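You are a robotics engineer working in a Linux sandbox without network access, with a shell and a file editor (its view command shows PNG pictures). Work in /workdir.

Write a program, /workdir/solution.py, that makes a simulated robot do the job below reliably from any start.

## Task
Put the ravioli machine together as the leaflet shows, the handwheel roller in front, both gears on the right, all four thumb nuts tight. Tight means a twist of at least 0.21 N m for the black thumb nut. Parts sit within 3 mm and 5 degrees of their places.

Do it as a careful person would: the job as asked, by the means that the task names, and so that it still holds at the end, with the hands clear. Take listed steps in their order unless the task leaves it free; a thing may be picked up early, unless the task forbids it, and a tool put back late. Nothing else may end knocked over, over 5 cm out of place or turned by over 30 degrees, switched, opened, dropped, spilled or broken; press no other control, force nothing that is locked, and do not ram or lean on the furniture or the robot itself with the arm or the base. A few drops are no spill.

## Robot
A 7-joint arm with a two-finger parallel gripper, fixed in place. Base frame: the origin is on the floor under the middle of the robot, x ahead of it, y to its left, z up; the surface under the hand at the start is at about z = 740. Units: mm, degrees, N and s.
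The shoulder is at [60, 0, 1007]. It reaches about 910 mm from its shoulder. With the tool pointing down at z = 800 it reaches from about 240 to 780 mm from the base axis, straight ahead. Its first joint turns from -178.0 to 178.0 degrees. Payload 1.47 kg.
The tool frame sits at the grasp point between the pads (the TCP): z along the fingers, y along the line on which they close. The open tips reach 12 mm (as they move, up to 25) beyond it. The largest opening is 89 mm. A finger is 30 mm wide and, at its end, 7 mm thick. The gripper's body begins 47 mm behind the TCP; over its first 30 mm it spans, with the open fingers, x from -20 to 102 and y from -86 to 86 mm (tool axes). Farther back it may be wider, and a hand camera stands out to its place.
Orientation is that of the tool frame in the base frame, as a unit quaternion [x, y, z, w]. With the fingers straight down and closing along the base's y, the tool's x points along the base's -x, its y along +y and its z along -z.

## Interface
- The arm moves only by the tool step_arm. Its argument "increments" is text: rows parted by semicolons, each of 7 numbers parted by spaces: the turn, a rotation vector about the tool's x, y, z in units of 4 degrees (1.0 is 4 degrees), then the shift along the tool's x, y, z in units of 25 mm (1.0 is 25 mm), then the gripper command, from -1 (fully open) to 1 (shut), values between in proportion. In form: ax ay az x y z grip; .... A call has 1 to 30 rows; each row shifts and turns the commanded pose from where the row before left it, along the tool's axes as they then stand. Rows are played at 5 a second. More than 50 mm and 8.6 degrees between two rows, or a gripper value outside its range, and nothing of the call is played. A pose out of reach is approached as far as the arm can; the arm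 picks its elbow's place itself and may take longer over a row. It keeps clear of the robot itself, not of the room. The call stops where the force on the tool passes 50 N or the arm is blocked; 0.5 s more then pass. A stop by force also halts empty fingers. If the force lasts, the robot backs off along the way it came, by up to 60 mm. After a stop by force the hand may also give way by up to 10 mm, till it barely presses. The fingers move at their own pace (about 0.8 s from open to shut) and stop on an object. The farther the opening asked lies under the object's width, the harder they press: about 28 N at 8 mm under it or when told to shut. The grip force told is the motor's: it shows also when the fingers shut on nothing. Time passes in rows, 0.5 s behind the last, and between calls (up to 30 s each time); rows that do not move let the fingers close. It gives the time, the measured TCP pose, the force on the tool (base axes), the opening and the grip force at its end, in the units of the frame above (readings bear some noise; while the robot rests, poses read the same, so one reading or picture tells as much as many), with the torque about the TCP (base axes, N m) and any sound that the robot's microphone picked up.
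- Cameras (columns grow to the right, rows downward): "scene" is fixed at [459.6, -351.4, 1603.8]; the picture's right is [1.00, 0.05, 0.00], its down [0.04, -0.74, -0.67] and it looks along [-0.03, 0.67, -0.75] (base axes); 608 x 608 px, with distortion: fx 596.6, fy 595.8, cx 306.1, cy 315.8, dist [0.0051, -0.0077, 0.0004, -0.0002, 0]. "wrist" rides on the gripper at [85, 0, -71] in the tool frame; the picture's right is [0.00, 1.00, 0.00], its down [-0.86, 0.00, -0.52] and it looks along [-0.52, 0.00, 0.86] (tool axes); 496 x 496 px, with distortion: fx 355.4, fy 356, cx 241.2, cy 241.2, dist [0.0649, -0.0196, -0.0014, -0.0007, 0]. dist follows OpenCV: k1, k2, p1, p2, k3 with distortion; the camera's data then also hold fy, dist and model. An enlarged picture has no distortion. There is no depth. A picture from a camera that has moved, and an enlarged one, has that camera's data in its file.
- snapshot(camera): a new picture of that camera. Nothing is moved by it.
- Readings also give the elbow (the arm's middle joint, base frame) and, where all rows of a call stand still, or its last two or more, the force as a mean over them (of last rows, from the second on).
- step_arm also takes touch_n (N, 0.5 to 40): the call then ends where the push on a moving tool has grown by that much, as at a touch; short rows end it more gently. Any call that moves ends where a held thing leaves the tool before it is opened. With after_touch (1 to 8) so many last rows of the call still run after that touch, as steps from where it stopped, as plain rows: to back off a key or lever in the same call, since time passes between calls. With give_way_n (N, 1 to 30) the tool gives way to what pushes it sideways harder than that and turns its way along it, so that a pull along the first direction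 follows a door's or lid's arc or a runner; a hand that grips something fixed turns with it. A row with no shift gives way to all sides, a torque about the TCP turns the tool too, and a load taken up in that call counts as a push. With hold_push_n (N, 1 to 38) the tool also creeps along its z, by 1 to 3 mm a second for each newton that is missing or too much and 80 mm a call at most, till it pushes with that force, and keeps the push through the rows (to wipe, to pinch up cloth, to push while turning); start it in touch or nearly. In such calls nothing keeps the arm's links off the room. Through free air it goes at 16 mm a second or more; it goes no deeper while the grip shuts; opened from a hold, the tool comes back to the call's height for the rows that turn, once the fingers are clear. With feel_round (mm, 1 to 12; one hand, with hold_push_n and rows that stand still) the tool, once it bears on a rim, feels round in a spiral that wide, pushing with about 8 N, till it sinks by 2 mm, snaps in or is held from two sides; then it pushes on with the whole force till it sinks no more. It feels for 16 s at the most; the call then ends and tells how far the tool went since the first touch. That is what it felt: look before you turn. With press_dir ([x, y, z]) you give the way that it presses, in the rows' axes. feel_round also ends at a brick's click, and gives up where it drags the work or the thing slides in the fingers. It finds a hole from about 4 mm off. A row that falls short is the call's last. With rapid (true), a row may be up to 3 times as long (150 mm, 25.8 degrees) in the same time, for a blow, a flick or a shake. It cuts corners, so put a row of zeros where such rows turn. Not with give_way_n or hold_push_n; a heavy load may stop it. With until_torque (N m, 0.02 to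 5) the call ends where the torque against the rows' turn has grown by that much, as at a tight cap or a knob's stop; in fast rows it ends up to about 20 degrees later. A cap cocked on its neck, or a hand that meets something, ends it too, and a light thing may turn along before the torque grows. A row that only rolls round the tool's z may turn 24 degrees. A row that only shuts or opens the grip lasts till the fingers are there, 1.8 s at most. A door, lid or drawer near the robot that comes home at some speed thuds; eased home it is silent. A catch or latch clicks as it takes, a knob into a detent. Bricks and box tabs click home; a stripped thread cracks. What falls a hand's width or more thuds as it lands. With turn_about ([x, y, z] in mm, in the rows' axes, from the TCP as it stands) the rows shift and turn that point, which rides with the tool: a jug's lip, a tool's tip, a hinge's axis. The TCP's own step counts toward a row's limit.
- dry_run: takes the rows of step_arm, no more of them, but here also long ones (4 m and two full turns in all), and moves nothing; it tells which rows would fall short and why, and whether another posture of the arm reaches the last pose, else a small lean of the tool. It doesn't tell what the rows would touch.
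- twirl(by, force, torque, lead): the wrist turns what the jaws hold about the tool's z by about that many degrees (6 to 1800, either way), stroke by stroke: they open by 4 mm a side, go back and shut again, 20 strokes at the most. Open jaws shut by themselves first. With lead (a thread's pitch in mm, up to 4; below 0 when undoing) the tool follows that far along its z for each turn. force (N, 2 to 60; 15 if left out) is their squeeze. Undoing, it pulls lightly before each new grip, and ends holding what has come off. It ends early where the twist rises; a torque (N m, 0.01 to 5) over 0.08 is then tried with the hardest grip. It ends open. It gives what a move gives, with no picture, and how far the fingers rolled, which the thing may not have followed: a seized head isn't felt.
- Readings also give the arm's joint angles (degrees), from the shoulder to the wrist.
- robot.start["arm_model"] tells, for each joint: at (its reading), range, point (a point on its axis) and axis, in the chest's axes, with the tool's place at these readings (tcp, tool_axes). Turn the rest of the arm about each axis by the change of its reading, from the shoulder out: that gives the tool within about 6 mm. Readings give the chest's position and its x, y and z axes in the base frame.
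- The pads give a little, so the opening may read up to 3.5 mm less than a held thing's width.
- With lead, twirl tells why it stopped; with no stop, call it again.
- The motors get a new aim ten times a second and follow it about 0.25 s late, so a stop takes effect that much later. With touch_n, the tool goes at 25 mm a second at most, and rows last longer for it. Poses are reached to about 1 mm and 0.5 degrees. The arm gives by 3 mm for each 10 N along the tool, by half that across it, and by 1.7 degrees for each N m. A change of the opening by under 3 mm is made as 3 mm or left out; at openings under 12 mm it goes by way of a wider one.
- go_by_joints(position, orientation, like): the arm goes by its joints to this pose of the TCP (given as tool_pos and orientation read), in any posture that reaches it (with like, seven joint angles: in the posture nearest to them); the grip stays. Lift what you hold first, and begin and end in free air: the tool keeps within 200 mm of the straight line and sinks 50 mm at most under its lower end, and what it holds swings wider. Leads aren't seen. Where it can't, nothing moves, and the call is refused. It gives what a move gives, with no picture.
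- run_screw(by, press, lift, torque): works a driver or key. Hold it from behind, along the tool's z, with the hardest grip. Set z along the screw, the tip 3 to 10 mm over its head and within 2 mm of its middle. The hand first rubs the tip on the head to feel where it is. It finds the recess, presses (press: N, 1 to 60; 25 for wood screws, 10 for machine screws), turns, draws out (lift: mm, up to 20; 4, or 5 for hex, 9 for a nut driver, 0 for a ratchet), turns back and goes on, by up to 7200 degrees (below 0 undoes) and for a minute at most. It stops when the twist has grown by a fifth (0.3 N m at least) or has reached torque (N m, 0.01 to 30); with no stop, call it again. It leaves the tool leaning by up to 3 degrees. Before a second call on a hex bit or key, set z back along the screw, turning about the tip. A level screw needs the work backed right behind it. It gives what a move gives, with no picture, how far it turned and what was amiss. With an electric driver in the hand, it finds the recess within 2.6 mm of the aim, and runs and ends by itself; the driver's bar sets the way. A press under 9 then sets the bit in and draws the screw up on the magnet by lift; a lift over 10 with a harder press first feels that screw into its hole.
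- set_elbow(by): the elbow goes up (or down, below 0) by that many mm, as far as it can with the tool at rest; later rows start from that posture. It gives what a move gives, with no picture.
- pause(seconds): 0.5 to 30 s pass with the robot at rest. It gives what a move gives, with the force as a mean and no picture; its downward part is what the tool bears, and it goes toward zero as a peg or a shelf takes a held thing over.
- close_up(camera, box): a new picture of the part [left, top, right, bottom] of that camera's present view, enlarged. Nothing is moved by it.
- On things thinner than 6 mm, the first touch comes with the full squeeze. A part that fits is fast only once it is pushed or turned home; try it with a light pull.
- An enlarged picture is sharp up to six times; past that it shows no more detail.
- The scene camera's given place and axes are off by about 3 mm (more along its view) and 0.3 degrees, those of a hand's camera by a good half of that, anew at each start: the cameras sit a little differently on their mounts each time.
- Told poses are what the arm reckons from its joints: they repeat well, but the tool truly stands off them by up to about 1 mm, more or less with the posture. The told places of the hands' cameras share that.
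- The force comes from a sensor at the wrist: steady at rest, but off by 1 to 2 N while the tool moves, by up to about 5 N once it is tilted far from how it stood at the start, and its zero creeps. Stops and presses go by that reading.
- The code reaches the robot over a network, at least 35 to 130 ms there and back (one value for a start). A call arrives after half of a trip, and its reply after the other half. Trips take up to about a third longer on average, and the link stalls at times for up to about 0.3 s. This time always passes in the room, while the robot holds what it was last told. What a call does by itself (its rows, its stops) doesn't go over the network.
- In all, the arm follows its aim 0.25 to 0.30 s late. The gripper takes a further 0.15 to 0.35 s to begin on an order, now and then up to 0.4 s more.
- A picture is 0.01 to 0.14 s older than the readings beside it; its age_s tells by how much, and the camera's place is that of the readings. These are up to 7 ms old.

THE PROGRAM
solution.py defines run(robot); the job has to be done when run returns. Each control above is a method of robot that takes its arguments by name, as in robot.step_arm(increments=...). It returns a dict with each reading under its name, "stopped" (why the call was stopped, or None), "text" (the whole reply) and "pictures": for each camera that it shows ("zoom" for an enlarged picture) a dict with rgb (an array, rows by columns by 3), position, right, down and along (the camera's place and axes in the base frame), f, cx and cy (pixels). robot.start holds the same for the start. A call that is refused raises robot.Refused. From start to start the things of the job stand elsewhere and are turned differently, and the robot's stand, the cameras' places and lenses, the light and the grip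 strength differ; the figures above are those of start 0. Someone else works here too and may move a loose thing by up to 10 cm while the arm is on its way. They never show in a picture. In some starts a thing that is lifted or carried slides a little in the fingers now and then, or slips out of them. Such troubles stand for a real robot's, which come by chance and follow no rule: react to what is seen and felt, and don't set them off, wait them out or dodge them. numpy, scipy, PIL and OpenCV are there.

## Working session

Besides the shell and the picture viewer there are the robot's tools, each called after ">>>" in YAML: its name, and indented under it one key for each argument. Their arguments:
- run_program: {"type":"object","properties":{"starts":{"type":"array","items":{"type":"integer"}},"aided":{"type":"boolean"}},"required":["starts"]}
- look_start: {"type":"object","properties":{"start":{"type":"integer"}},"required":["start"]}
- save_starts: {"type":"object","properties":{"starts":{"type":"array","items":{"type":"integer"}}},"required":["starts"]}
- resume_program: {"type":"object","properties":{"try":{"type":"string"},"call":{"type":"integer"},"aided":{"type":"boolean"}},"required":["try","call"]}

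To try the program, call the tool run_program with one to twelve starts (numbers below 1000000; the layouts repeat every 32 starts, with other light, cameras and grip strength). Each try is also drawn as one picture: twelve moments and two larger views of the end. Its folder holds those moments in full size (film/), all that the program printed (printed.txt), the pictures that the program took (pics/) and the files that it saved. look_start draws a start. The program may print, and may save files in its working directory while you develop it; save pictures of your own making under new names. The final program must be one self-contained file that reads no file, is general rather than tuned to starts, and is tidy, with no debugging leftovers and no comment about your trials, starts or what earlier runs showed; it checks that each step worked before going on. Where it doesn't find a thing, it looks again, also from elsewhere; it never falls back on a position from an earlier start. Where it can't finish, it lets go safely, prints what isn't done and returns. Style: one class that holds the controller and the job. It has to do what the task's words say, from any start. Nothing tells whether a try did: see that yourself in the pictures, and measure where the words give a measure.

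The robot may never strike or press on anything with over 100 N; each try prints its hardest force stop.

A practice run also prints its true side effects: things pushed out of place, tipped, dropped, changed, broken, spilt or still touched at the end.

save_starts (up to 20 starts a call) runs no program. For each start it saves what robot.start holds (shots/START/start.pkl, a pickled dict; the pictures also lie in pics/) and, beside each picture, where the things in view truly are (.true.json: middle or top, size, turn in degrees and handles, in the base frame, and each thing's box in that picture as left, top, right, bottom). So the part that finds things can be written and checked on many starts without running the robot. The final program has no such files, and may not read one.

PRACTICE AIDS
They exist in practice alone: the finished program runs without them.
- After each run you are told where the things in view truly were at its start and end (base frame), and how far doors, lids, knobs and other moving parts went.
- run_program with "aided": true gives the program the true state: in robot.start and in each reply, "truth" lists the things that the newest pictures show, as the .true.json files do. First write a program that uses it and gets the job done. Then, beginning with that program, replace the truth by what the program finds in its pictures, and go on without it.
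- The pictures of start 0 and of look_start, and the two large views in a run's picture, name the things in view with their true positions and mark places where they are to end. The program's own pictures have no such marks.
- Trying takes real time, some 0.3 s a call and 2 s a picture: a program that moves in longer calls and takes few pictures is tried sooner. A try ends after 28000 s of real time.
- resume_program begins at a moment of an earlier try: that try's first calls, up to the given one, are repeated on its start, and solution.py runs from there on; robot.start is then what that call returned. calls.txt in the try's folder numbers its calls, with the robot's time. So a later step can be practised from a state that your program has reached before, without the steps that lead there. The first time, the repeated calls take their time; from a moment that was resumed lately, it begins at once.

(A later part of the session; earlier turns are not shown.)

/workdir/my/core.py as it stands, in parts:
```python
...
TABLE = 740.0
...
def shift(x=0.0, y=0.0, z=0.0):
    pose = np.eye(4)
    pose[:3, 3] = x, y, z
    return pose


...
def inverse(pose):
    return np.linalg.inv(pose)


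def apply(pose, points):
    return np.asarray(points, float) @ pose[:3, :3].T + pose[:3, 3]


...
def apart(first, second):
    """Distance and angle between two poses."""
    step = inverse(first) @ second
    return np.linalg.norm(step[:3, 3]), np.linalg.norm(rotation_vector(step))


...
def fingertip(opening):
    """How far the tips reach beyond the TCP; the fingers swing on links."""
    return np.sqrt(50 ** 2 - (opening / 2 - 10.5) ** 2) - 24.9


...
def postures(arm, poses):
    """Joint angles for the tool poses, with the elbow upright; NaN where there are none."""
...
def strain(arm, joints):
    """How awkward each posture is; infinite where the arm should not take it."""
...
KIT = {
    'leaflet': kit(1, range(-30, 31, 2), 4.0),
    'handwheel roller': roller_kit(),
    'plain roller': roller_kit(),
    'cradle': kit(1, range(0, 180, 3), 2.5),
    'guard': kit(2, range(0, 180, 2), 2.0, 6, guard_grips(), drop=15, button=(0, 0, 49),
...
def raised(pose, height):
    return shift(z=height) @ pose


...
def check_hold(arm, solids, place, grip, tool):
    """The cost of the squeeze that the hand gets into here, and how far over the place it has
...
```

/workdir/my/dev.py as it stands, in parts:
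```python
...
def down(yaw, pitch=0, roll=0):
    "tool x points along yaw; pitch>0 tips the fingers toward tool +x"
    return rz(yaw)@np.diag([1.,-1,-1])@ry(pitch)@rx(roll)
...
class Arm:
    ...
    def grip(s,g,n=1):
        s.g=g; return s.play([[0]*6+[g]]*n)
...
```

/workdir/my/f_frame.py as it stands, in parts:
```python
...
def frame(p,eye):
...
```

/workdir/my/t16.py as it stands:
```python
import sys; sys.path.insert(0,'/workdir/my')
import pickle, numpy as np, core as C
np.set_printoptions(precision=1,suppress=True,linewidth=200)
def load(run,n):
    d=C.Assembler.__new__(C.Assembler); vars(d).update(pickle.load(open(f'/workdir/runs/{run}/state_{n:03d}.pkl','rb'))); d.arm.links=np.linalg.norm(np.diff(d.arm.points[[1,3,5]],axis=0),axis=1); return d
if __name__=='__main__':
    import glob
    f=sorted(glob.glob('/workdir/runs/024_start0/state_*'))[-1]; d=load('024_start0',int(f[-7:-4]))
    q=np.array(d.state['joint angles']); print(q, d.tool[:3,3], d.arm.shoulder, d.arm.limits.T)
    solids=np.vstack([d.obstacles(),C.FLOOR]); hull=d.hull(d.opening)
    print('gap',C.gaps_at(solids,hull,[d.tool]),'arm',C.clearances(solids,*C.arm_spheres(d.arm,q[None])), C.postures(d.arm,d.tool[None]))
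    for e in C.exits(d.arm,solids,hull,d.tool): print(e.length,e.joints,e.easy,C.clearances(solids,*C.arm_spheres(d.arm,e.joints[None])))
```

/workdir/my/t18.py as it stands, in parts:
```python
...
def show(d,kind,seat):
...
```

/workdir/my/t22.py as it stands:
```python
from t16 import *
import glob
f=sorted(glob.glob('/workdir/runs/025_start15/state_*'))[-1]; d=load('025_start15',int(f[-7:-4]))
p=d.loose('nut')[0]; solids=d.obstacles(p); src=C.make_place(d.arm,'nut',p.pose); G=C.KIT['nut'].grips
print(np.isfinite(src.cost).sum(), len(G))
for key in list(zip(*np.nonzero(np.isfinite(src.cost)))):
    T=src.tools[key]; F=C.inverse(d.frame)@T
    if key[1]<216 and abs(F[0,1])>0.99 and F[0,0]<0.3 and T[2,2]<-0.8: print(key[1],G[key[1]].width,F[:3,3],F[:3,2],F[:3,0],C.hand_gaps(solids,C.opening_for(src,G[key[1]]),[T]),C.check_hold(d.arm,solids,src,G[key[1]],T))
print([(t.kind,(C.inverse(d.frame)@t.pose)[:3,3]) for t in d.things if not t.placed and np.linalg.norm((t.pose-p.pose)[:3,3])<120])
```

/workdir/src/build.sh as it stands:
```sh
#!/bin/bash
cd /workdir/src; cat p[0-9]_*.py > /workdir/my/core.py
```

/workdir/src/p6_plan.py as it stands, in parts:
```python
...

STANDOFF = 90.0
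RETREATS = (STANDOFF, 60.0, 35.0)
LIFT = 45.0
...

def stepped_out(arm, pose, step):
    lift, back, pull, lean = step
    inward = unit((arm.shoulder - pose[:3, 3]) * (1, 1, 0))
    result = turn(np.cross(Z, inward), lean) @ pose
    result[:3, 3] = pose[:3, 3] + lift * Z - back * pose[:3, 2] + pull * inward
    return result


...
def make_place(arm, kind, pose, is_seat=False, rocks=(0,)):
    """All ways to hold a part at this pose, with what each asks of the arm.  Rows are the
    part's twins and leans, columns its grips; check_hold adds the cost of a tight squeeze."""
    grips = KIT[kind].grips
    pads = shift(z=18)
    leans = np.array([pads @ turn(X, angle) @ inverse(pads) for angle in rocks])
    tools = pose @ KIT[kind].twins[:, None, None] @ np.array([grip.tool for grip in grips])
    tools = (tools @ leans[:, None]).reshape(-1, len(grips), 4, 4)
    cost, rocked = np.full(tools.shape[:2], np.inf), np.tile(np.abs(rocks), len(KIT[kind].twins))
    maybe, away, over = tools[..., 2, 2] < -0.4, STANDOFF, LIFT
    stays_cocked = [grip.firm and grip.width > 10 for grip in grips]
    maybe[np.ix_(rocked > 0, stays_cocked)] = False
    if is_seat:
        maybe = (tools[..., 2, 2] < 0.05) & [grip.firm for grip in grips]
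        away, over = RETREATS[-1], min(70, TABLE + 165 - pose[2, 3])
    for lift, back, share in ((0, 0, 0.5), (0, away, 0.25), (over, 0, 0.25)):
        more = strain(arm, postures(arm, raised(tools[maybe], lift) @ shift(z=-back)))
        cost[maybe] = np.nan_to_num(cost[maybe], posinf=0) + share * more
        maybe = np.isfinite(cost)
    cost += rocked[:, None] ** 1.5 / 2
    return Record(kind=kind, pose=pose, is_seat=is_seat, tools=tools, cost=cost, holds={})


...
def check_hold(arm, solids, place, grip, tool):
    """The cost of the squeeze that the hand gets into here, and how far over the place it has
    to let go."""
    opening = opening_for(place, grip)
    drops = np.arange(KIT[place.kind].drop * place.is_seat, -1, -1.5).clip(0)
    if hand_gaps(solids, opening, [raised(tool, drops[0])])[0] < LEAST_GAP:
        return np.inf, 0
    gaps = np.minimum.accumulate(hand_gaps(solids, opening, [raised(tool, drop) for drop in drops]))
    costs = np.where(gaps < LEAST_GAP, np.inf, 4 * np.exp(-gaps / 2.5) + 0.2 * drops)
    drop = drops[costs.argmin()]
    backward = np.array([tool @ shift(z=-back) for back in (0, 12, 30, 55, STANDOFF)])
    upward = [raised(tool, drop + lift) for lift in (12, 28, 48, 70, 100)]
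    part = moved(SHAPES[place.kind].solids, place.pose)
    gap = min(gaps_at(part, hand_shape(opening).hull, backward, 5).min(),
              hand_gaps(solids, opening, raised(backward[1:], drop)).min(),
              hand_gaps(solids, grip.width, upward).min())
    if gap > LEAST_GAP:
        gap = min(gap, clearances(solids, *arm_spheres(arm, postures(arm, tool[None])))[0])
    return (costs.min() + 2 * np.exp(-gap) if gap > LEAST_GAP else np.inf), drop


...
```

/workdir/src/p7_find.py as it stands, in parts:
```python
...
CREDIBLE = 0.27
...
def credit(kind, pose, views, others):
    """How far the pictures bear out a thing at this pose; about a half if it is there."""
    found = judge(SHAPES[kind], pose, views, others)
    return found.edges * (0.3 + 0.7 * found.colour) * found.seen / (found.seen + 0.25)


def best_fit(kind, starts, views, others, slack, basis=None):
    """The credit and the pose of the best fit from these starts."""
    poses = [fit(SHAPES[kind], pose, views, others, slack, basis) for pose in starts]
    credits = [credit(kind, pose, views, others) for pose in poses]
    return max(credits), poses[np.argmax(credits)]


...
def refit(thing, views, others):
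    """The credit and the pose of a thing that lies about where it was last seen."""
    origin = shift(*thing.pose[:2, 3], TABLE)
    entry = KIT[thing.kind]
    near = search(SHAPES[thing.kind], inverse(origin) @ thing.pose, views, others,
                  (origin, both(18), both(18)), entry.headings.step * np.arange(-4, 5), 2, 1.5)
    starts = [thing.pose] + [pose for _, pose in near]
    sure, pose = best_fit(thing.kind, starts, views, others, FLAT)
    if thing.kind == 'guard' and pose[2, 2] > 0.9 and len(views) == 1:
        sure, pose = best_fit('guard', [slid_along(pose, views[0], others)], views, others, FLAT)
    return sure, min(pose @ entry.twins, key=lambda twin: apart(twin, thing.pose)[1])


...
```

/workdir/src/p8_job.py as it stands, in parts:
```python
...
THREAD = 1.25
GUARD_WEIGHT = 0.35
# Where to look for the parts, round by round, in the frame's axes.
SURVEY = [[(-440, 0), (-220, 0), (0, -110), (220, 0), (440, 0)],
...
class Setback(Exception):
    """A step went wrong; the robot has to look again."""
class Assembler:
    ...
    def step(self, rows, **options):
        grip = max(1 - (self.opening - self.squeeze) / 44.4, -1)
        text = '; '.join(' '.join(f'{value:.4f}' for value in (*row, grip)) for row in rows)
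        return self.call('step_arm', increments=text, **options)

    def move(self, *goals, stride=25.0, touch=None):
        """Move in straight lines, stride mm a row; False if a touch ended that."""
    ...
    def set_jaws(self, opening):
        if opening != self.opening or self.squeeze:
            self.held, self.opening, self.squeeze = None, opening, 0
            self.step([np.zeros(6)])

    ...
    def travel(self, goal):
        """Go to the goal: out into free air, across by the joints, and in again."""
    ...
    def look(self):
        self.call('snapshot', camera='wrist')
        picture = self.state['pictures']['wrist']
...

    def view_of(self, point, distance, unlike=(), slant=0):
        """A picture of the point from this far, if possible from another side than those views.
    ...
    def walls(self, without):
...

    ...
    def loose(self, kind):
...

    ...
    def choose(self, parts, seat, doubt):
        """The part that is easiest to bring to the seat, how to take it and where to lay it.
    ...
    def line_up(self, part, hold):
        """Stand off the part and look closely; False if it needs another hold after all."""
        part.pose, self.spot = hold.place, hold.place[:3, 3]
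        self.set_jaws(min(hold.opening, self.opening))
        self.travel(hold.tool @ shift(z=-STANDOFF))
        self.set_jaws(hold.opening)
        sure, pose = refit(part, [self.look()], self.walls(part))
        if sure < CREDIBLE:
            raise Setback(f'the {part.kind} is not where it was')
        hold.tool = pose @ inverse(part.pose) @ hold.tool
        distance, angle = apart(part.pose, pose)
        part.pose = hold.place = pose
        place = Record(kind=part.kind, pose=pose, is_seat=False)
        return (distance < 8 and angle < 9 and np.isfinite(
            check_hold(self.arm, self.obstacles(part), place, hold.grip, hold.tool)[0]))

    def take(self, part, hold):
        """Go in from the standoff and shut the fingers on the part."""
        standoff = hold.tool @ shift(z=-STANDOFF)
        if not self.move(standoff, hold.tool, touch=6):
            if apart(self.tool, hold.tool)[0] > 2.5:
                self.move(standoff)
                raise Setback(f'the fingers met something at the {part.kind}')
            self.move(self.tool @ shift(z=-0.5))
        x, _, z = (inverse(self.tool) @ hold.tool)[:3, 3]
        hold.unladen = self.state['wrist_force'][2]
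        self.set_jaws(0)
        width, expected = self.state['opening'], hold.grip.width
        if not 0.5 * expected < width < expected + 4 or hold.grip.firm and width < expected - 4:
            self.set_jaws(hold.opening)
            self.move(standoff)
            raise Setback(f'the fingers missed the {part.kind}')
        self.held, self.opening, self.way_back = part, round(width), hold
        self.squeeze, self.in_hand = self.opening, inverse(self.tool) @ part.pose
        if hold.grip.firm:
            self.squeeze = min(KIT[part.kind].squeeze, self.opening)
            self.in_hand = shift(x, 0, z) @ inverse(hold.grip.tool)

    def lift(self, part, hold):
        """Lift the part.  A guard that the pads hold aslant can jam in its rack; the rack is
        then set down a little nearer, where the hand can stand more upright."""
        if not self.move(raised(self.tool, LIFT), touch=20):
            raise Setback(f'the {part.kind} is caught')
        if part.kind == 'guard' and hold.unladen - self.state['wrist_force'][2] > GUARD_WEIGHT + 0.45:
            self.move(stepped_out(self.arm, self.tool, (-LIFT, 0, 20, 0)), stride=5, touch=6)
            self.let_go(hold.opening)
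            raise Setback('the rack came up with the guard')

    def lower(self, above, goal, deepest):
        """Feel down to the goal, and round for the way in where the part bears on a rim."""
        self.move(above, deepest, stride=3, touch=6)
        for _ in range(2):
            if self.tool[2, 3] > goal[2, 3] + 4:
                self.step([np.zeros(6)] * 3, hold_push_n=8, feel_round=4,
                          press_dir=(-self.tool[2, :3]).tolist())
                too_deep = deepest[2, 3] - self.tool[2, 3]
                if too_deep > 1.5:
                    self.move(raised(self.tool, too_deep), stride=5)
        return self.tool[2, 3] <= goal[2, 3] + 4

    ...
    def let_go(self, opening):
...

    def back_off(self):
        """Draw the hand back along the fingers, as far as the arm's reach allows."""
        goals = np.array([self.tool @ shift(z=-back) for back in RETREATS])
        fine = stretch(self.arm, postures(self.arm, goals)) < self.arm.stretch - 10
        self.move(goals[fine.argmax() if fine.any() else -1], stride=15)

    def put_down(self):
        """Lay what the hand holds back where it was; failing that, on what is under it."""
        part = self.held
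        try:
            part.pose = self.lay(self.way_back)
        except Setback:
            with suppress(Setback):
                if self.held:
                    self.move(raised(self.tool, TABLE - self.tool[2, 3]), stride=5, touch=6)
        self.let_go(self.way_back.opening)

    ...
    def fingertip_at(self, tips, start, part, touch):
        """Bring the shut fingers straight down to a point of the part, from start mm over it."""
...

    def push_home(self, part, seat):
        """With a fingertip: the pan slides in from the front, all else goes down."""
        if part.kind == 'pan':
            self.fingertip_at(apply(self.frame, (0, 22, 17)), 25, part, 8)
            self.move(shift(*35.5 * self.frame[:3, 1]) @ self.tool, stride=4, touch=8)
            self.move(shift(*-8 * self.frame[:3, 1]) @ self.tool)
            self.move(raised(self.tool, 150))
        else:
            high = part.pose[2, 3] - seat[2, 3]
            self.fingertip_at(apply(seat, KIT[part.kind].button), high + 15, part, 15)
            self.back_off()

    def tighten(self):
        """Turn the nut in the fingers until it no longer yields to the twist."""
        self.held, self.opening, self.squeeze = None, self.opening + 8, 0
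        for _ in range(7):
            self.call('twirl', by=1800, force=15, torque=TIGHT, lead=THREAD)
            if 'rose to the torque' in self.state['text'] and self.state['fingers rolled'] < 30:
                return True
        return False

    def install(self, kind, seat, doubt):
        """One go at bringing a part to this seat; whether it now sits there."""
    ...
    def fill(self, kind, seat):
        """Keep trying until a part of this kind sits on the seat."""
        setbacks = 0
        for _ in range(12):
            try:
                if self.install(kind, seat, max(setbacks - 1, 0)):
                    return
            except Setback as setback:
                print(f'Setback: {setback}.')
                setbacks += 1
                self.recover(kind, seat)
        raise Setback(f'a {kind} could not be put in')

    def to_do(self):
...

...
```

```bash
cd /workdir; cat >> my/t22.py <<'EOF'
print('----')
for g in range(108,116):
    T=src.tools[:,g]; T=T[np.abs((C.inverse(d.frame)@T)[:,0,2]).argmin() if 0 else np.abs((C.inverse(d.frame)@T)[:,2,1]).argmin()]
    for t in range(8):
        T=src.tools[t,g]; F=C.inverse(d.frame)@T
        if F[2,2]<-0.4 and F[1,2]>0.4 and F[1,0]>0 and abs(F[0,2])<0.2:
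            q=C.postures(d.arm,np.array([T,T@C.shift(z=-90),C.raised(T,45)])); print(g,t,F[:3,2],q[0],q[1],C.strain(d.arm,q),C.check_hold(d.arm,solids,src,G[g],T))
EOF
python3 my/t22.py | sed -n '/----/,$p'; grep -H "SEEN. guard" runs/02[45]*/log.txt | cut -c6-150; grep -H "SEEN. handw" runs/02[45]*/log.txt | cut -c6-120
```

```text
----
109 0 [-0.1  0.9 -0.5] [-12.8  49.5   0.  163.9 -14.1 -92.2  -8.9] [ -22.3   46.5    0.   179.3  -22.7 -102.1  -18.6] [inf inf 4.1] (inf, np.float64(0.0))
111 0 [-0.   0.7 -0.7] [-12.1  26.9   0.  169.3 -12.6 -60.7  -4.9] [-24.5  -3.3   0.  185.4 -27.1 -46.8  -1.4] [2.1 inf inf] (np.float64(2.6902070038986503), np.float64(0.0))
113 0 [-0.   0.5 -0.9] [-11.5   9.9   0.  166.6 -16.8 -26.6   2. ] [  3.8 -24.3   0.  174.5  41.5  -0.3 -41.2] [1.7 inf 2.7] (np.float64(2.1025171881862184), np.float64(0.0))
115 1 [-0.1  0.9 -0.5] [-13.2  51.7   0.  163.8 -14.5 -94.3  -9.7] [ -23.1   50.1    0.   179.   -23.6 -104.9  -20.5] [inf inf inf] (inf, 0)
024_start10/log.txt:SEEN1 guard off [0.0 0.1 0.4] [0.0 0.0 0.6] credit 0.49 TRUE-ours [-0.4  0.1  0.0] tilt 0
025_start1/log.txt:SEEN1 guard off [0.0 0.1 0.4] [-0.2  0.0 -0.1] credit 0.48 TRUE-ours [0.9 0.6 0.0] tilt 0
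025_start1/log.txt:SEEN1 guard off [-0.0  0.1 -0.0] [ 0.1 -0.0  0.1] credit 0.44 TRUE-ours [-1.3  0.6  0.0] tilt 0
025_start15/log.txt:SEEN1 guard off [ 0.0 -0.1  0.2] [-0.3 -0.0  0.3] credit 0.57 TRUE-ours [1.6 0.7 0.0] tilt 0
025_start15/log.txt:SEEN1 guard off [-0.0 -0.1  0.3] [-0.2 -0.0 -0.2] credit 0.48 TRUE-ours [0.3 0.7 4.0] tilt 3
025_start2/log.txt:SEEN1 guard off [0.0 0.1 0.3] [0.3 0.0 0.2] credit 0.64 TRUE-ours [-0.8  0.1 -0.0] tilt 0
025_start3/log.txt:SEEN1 guard off [-0.0 -0.1  0.3] [-0.1 -0.0 -0.1] credit 0.46 TRUE-ours [-1.5  0.4  0.0] tilt 0
025_start3/log.txt:SEEN1 guard off [-0.0 -0.1  0.4] [ 0.1 -0.0 -0.2] credit 0.43 TRUE-ours [0.3 0.2 0.0] tilt 0
024_start0/log.txt:SEEN1 handwheel roller off [ 0.0  0.0 -0.1] [-0.0  0.2  1.1] credit 0.24 TRUE-ours [-1.6  0.4 -0
024_start0/log.txt:SEEN1 handwheel roller off [ 0.0  0.0 -0.1] [-0.0  0.2  1.1] credit 0.24 TRUE-ours [-1.6  0.4 -0
024_start0/log.txt:SEEN1 handwheel roller off [ 0.0  0.0 -0.1] [-0.0  0.2  1.1] credit 0.24 TRUE-ours [-1.6  0.4 -0
024_start10/log.txt:SEEN1 handwheel roller off [-0.1  0.0 -0.3] [-0.0  0.0  0.2] credit 0.26 TRUE-ours [-1.8  0.3  
024_start10/log.txt:SEEN2 handwheel roller off [-0.2  0.0  0.1] [0.0 0.1 0.1] credit 0.35 TRUE-ours [-1.8  0.3  0.0
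024_start12/log.txt:SEEN1 handwheel roller off [-0.0  0.0 -0.3] [0.0 0.1 0.1] credit 0.32 TRUE-ours [-1.6 -0.4  0.0
025_start1/log.txt:SEEN1 handwheel roller off [-0.0  0.0 -0.5] [-0.0  0.1  0.0] credit 0.31 TRUE-ours [-2.5  0.1  0
025_start15/log.txt:SEEN1 handwheel roller off [-0.1  0.1 -0.9] [ 0.0  0.0 -0.2] credit 0.25 TRUE-ours [-0.8  1.2  
025_start15/log.txt:SEEN2 handwheel roller off [-0.1 -0.1 -0.9] [-0.0 -0.2  0.1] credit 0.39 TRUE-ours [-0.8  1.2  
025_start2/log.txt:SEEN1 handwheel roller off [-0.1  0.0 -0.6] [ 0.0 -0.1 -0.9] credit 0.20 TRUE-ours [-3.9 -0.4 -0
025_start2/log.txt:SEEN2 handwheel roller off [-1.1 -0.3  0.2] [-0.1  0.2  0.4] credit 0.50 TRUE-ours [-3.9 -0.4 -0
025_start3/log.txt:SEEN1 handwheel roller off [-0.1  0.1 -0.7] [-0.0 -0.2 -0.8] credit 0.18 TRUE-ours [-3.2 -0.1  0
025_start3/log.txt:SEEN2 handwheel roller off [-1.5 -0.2  0.9] [0.0 0.7 0.4] credit 0.33 TRUE-ours [-3.2 -0.1  0.0]
```

```bash
cd /workdir/src; python3 - <<'EOF'
p=open('p6_plan.py').read()
a=p.index("    maybe, away, over = tools"); b=p.index("    cost += rocked")
p=p[:a]+'''    maybe, over = tools[..., 2, 2] < -0.4, LIFT
    stays_cocked = [grip.firm and grip.width > 10 for grip in grips]
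    maybe[np.ix_(rocked > 0, stays_cocked)] = False
    if is_seat:
        maybe = (tools[..., 2, 2] < 0.05) & [grip.firm for grip in grips]
        over = min(70, TABLE + 165 - pose[2, 3])
    for lift, back, share in ((0, 0, 0.5), (0, RETREATS[-1], 0.25), (over, 0, 0.25)):
        more = strain(arm, postures(arm, raised(tools[maybe], lift) @ shift(z=-back)))
        cost[maybe] = np.nan_to_num(cost[maybe], posinf=0) + share * more
        maybe = np.isfinite(cost)
'''+p[b:]
p=p.replace("STANDOFF = 90.0\nRETREATS = (STANDOFF, 60.0, 35.0)","RETREATS = (90.0, 60.0, 35.0)")
p=p.replace("for back in (0, 12, 30, 55, STANDOFF)]","for back in (0, 12, *RETREATS)]")
p=p.replace('''def stepped_out(''','''def standoff(arm, tool):
    """The pose drawn back along the fingers, as far as the arm easily can."""
    poses = np.array([tool @ shift(z=-back) for back in RETREATS])
    fine = np.isfinite(strain(arm, postures(arm, poses)))
    return poses[fine.argmax() if fine.any() else -1]


def stepped_out(''')
open('p6_plan.py','w').write(p)

p=open('p7_find.py').read()
p=p.replace("if thing.kind == 'guard' and pose[2, 2] > 0.9 and len(views) == 1:","if thing.kind == 'guard' and pose[2, 2] > 0.9:")
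open('p7_find.py','w').write(p)

p=open('p8_job.py').read()
p=p.replace("GUARD_WEIGHT = 0.35\n","")
p=p.replace('''        self.set_jaws(min(hold.opening, self.opening))
        self.travel(hold.tool @ shift(z=-STANDOFF))
        self.set_jaws(hold.opening)
        sure, pose = refit(part, [self.look()], self.walls(part))
        if sure < CREDIBLE:
''','''        views = self.view_of(self.spot, 340) if part.kind == 'guard' else []
        self.set_jaws(min(hold.opening, self.opening))
        self.travel(standoff(self.arm, hold.tool))
        self.set_jaws(hold.opening)
        views.append(self.look())
        pose = refit(part, views, self.walls(part))[1]
        if credit(part.kind, pose, views[-1:], self.walls(part)) < CREDIBLE:
''')
p=p.replace('''        """Stand off the part and look closely; False if it needs another hold after all."""''','''        """Stand off the part and look closely; False if it needs another hold after all.
        A guard is first seen from farther off, where both its ends show."""''')
p=p.replace('''        standoff = hold.tool @ shift(z=-STANDOFF)
        if not self.move(standoff, hold.tool, touch=6):
            if apart(self.tool, hold.tool)[0] > 2.5:
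                self.move(standoff)''','''        outside = hold.tool @ shift(z=-apart(self.tool, hold.tool)[0])
        if not self.move(outside, hold.tool, touch=6):
            if apart(self.tool, hold.tool)[0] > 2.5:
                self.move(outside)''')
p=p.replace("            self.move(standoff)\n","            self.move(outside)\n")
p=p.replace("        hold.unladen = self.state['wrist_force'][2]\n","")
a=p.index("        if part.kind == 'guard' and hold.unladen"); b=p.index("    def lower(self")
p=p[:a]+'''        aslant = apart(hold.tool, hold.place @ hold.grip.tool)[1] > 3
        for rack in self.loose('rack') if aslant and part.kind == 'guard' else []:
            views, along_with = [self.look()], part.pose @ inverse(hold.place) @ rack.pose
            stayed, came = (best_fit('rack', [pose], views, self.walls(rack), np.full(6, 3))[0]
                            for pose in (rack.pose, along_with))
            if came > max(stayed, CREDIBLE / 2):
                self.move(stepped_out(self.arm, self.tool, (-LIFT, 0, 20, 0)), stride=5, touch=6)
                self.let_go(hold.opening)
                raise Setback('the rack came up with the guard')

'''+p[b:]
a=p.index("    def back_off(self):"); b=p.index("    def put_down(self):")
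p=p[:a]+'''    def back_off(self):
        self.move(standoff(self.arm, self.tool), stride=15)

'''+p[b:]
a=p.index("    def push_home(self"); b=p.index("    def tighten(self):")
p=p[:a]+'''    def jiggle_pan(self, y):
        """Press on the pan's floor and drag it to and fro, so that it drops between its rails."""
        over = shift(*apply(self.frame, (0, y, 17 + fingertip(0))) - self.tool[:3, 3]) @ self.tool
        self.move(over, raised(over, -9), stride=3, touch=3)
        across = np.r_[0, 0, 0, self.frame[:3, 0] @ self.tool[:3, :3] / 25]
        self.step(np.outer((0, 0, 2, 1.5, 0, -2, -3, -2, 0, 2, 0.5, 0), across), hold_push_n=5)
        self.move(over, stride=5)

    def push_home(self, part, seat):
        """With a fingertip: the pan slides in from the front, all else goes down."""
        if part.kind == 'pan':
            self.fingertip_at(apply(self.frame, (0, 22, 17)), 25, part, 8)
            self.jiggle_pan(22)
            self.move(shift(*35.5 * self.frame[:3, 1]) @ self.tool, stride=4, touch=8)
            self.jiggle_pan(-25)
            self.move(raised(self.tool, 150))
        else:
            high = part.pose[2, 3] - seat[2, 3]
            self.fingertip_at(apply(seat, KIT[part.kind].button), high + 15, part, 15)
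            self.back_off()

'''+p[b:]
p=p.replace('''        setbacks = 0
        for _ in range(12):
            try:
                if self.install(kind, seat, max(setbacks - 1, 0)):
                    return
            except Setback as setback:
                print(f'Setback: {setback}.')
                setbacks += 1
''','''        for attempt in range(14):
            try:
                if self.install(kind, seat, max(attempt - 2, 0) / 2):
                    return
            except Setback as setback:
                print(f'Setback: {setback}.')
''')
open('p8_job.py','w').write(p)
EOF
grep -n STANDOFF *.py; sh build.sh; cd ../my; python3 t22.py | head -1 >/dev/null; cat > t22.py <<'EOF'
from t16 import *
import glob,time
f=sorted(glob.glob('/workdir/runs/025_start15/state_*'))[-1]; d=load('025_start15',int(f[-7:-4]))
p=d.loose('nut')[0]; t=time.time()
a,b,_=d.choose([p],d.to_do()[0][1],0); print(a.grip.width,a.tool[:3,2],b.is_seat,b.tool[:3,2],time.time()-t)
EOF
python3 t22.py; ls ../runs/025_start15/state* | xargs -n1 basename | tr '\n' ' '; tail -4 ../runs/025_start15/calls.txt | cut -c1-150
```

```text
19 [ 0.5  0.  -0.9] False [-0.2  0.2 -1. ] 15.52459454536438
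state_036.pkl state_058.pkl state_073.pkl state_086.pkl state_100.pkl state_114.pkl state_129.pkl state_144.pkl state_163.pkl state_177.pkl state_190.pkl state_206.pkl state_220.pkl state_234.pkl state_248.pkl state_263.pkl state_281.pkl state_299.pkl state_318.pkl state_331.pkl state_345.pkl state_351.pkl state_356.pkl state_361.pkl state_366.pkl state_371.pkl state_376.pkl state_381.pkl state_386.pkl state_391.pkl state_396.pkl state_401.pkl 405 1013.2 s go_by_joints
406 1013.2 s snapshot
407 1015.2 s go_by_joints
408 1015.3 s snapshot
```

```bash
cd /workdir; ls; ls runs | tail -20; wc -l src/*.py my/core.py; cat solution.py
```

```text
my
pics
runs
shots
solution.py
src
start0
016_start8
016_start9
017_start0
017_start1
017_start10
017_start6
018_start0
019_start0
020_start0
021_start6
022_start10
023_start10
024_start0
024_start10
024_start12
024_start2
025_start1
025_start15
025_start2
025_start3
   168 src/p1_geometry.py
   221 src/p2_shapes.py
   321 src/p3_vision.py
   104 src/p4_arm.py
   163 src/p5_kit.py
   215 src/p6_plan.py
   118 src/p7_find.py
   529 src/p8_job.py
  1839 my/core.py
  3678 total
import sys; sys.path.insert(0,'/workdir/my')
import core, devrun
run = devrun.make(core, quick=3)
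```

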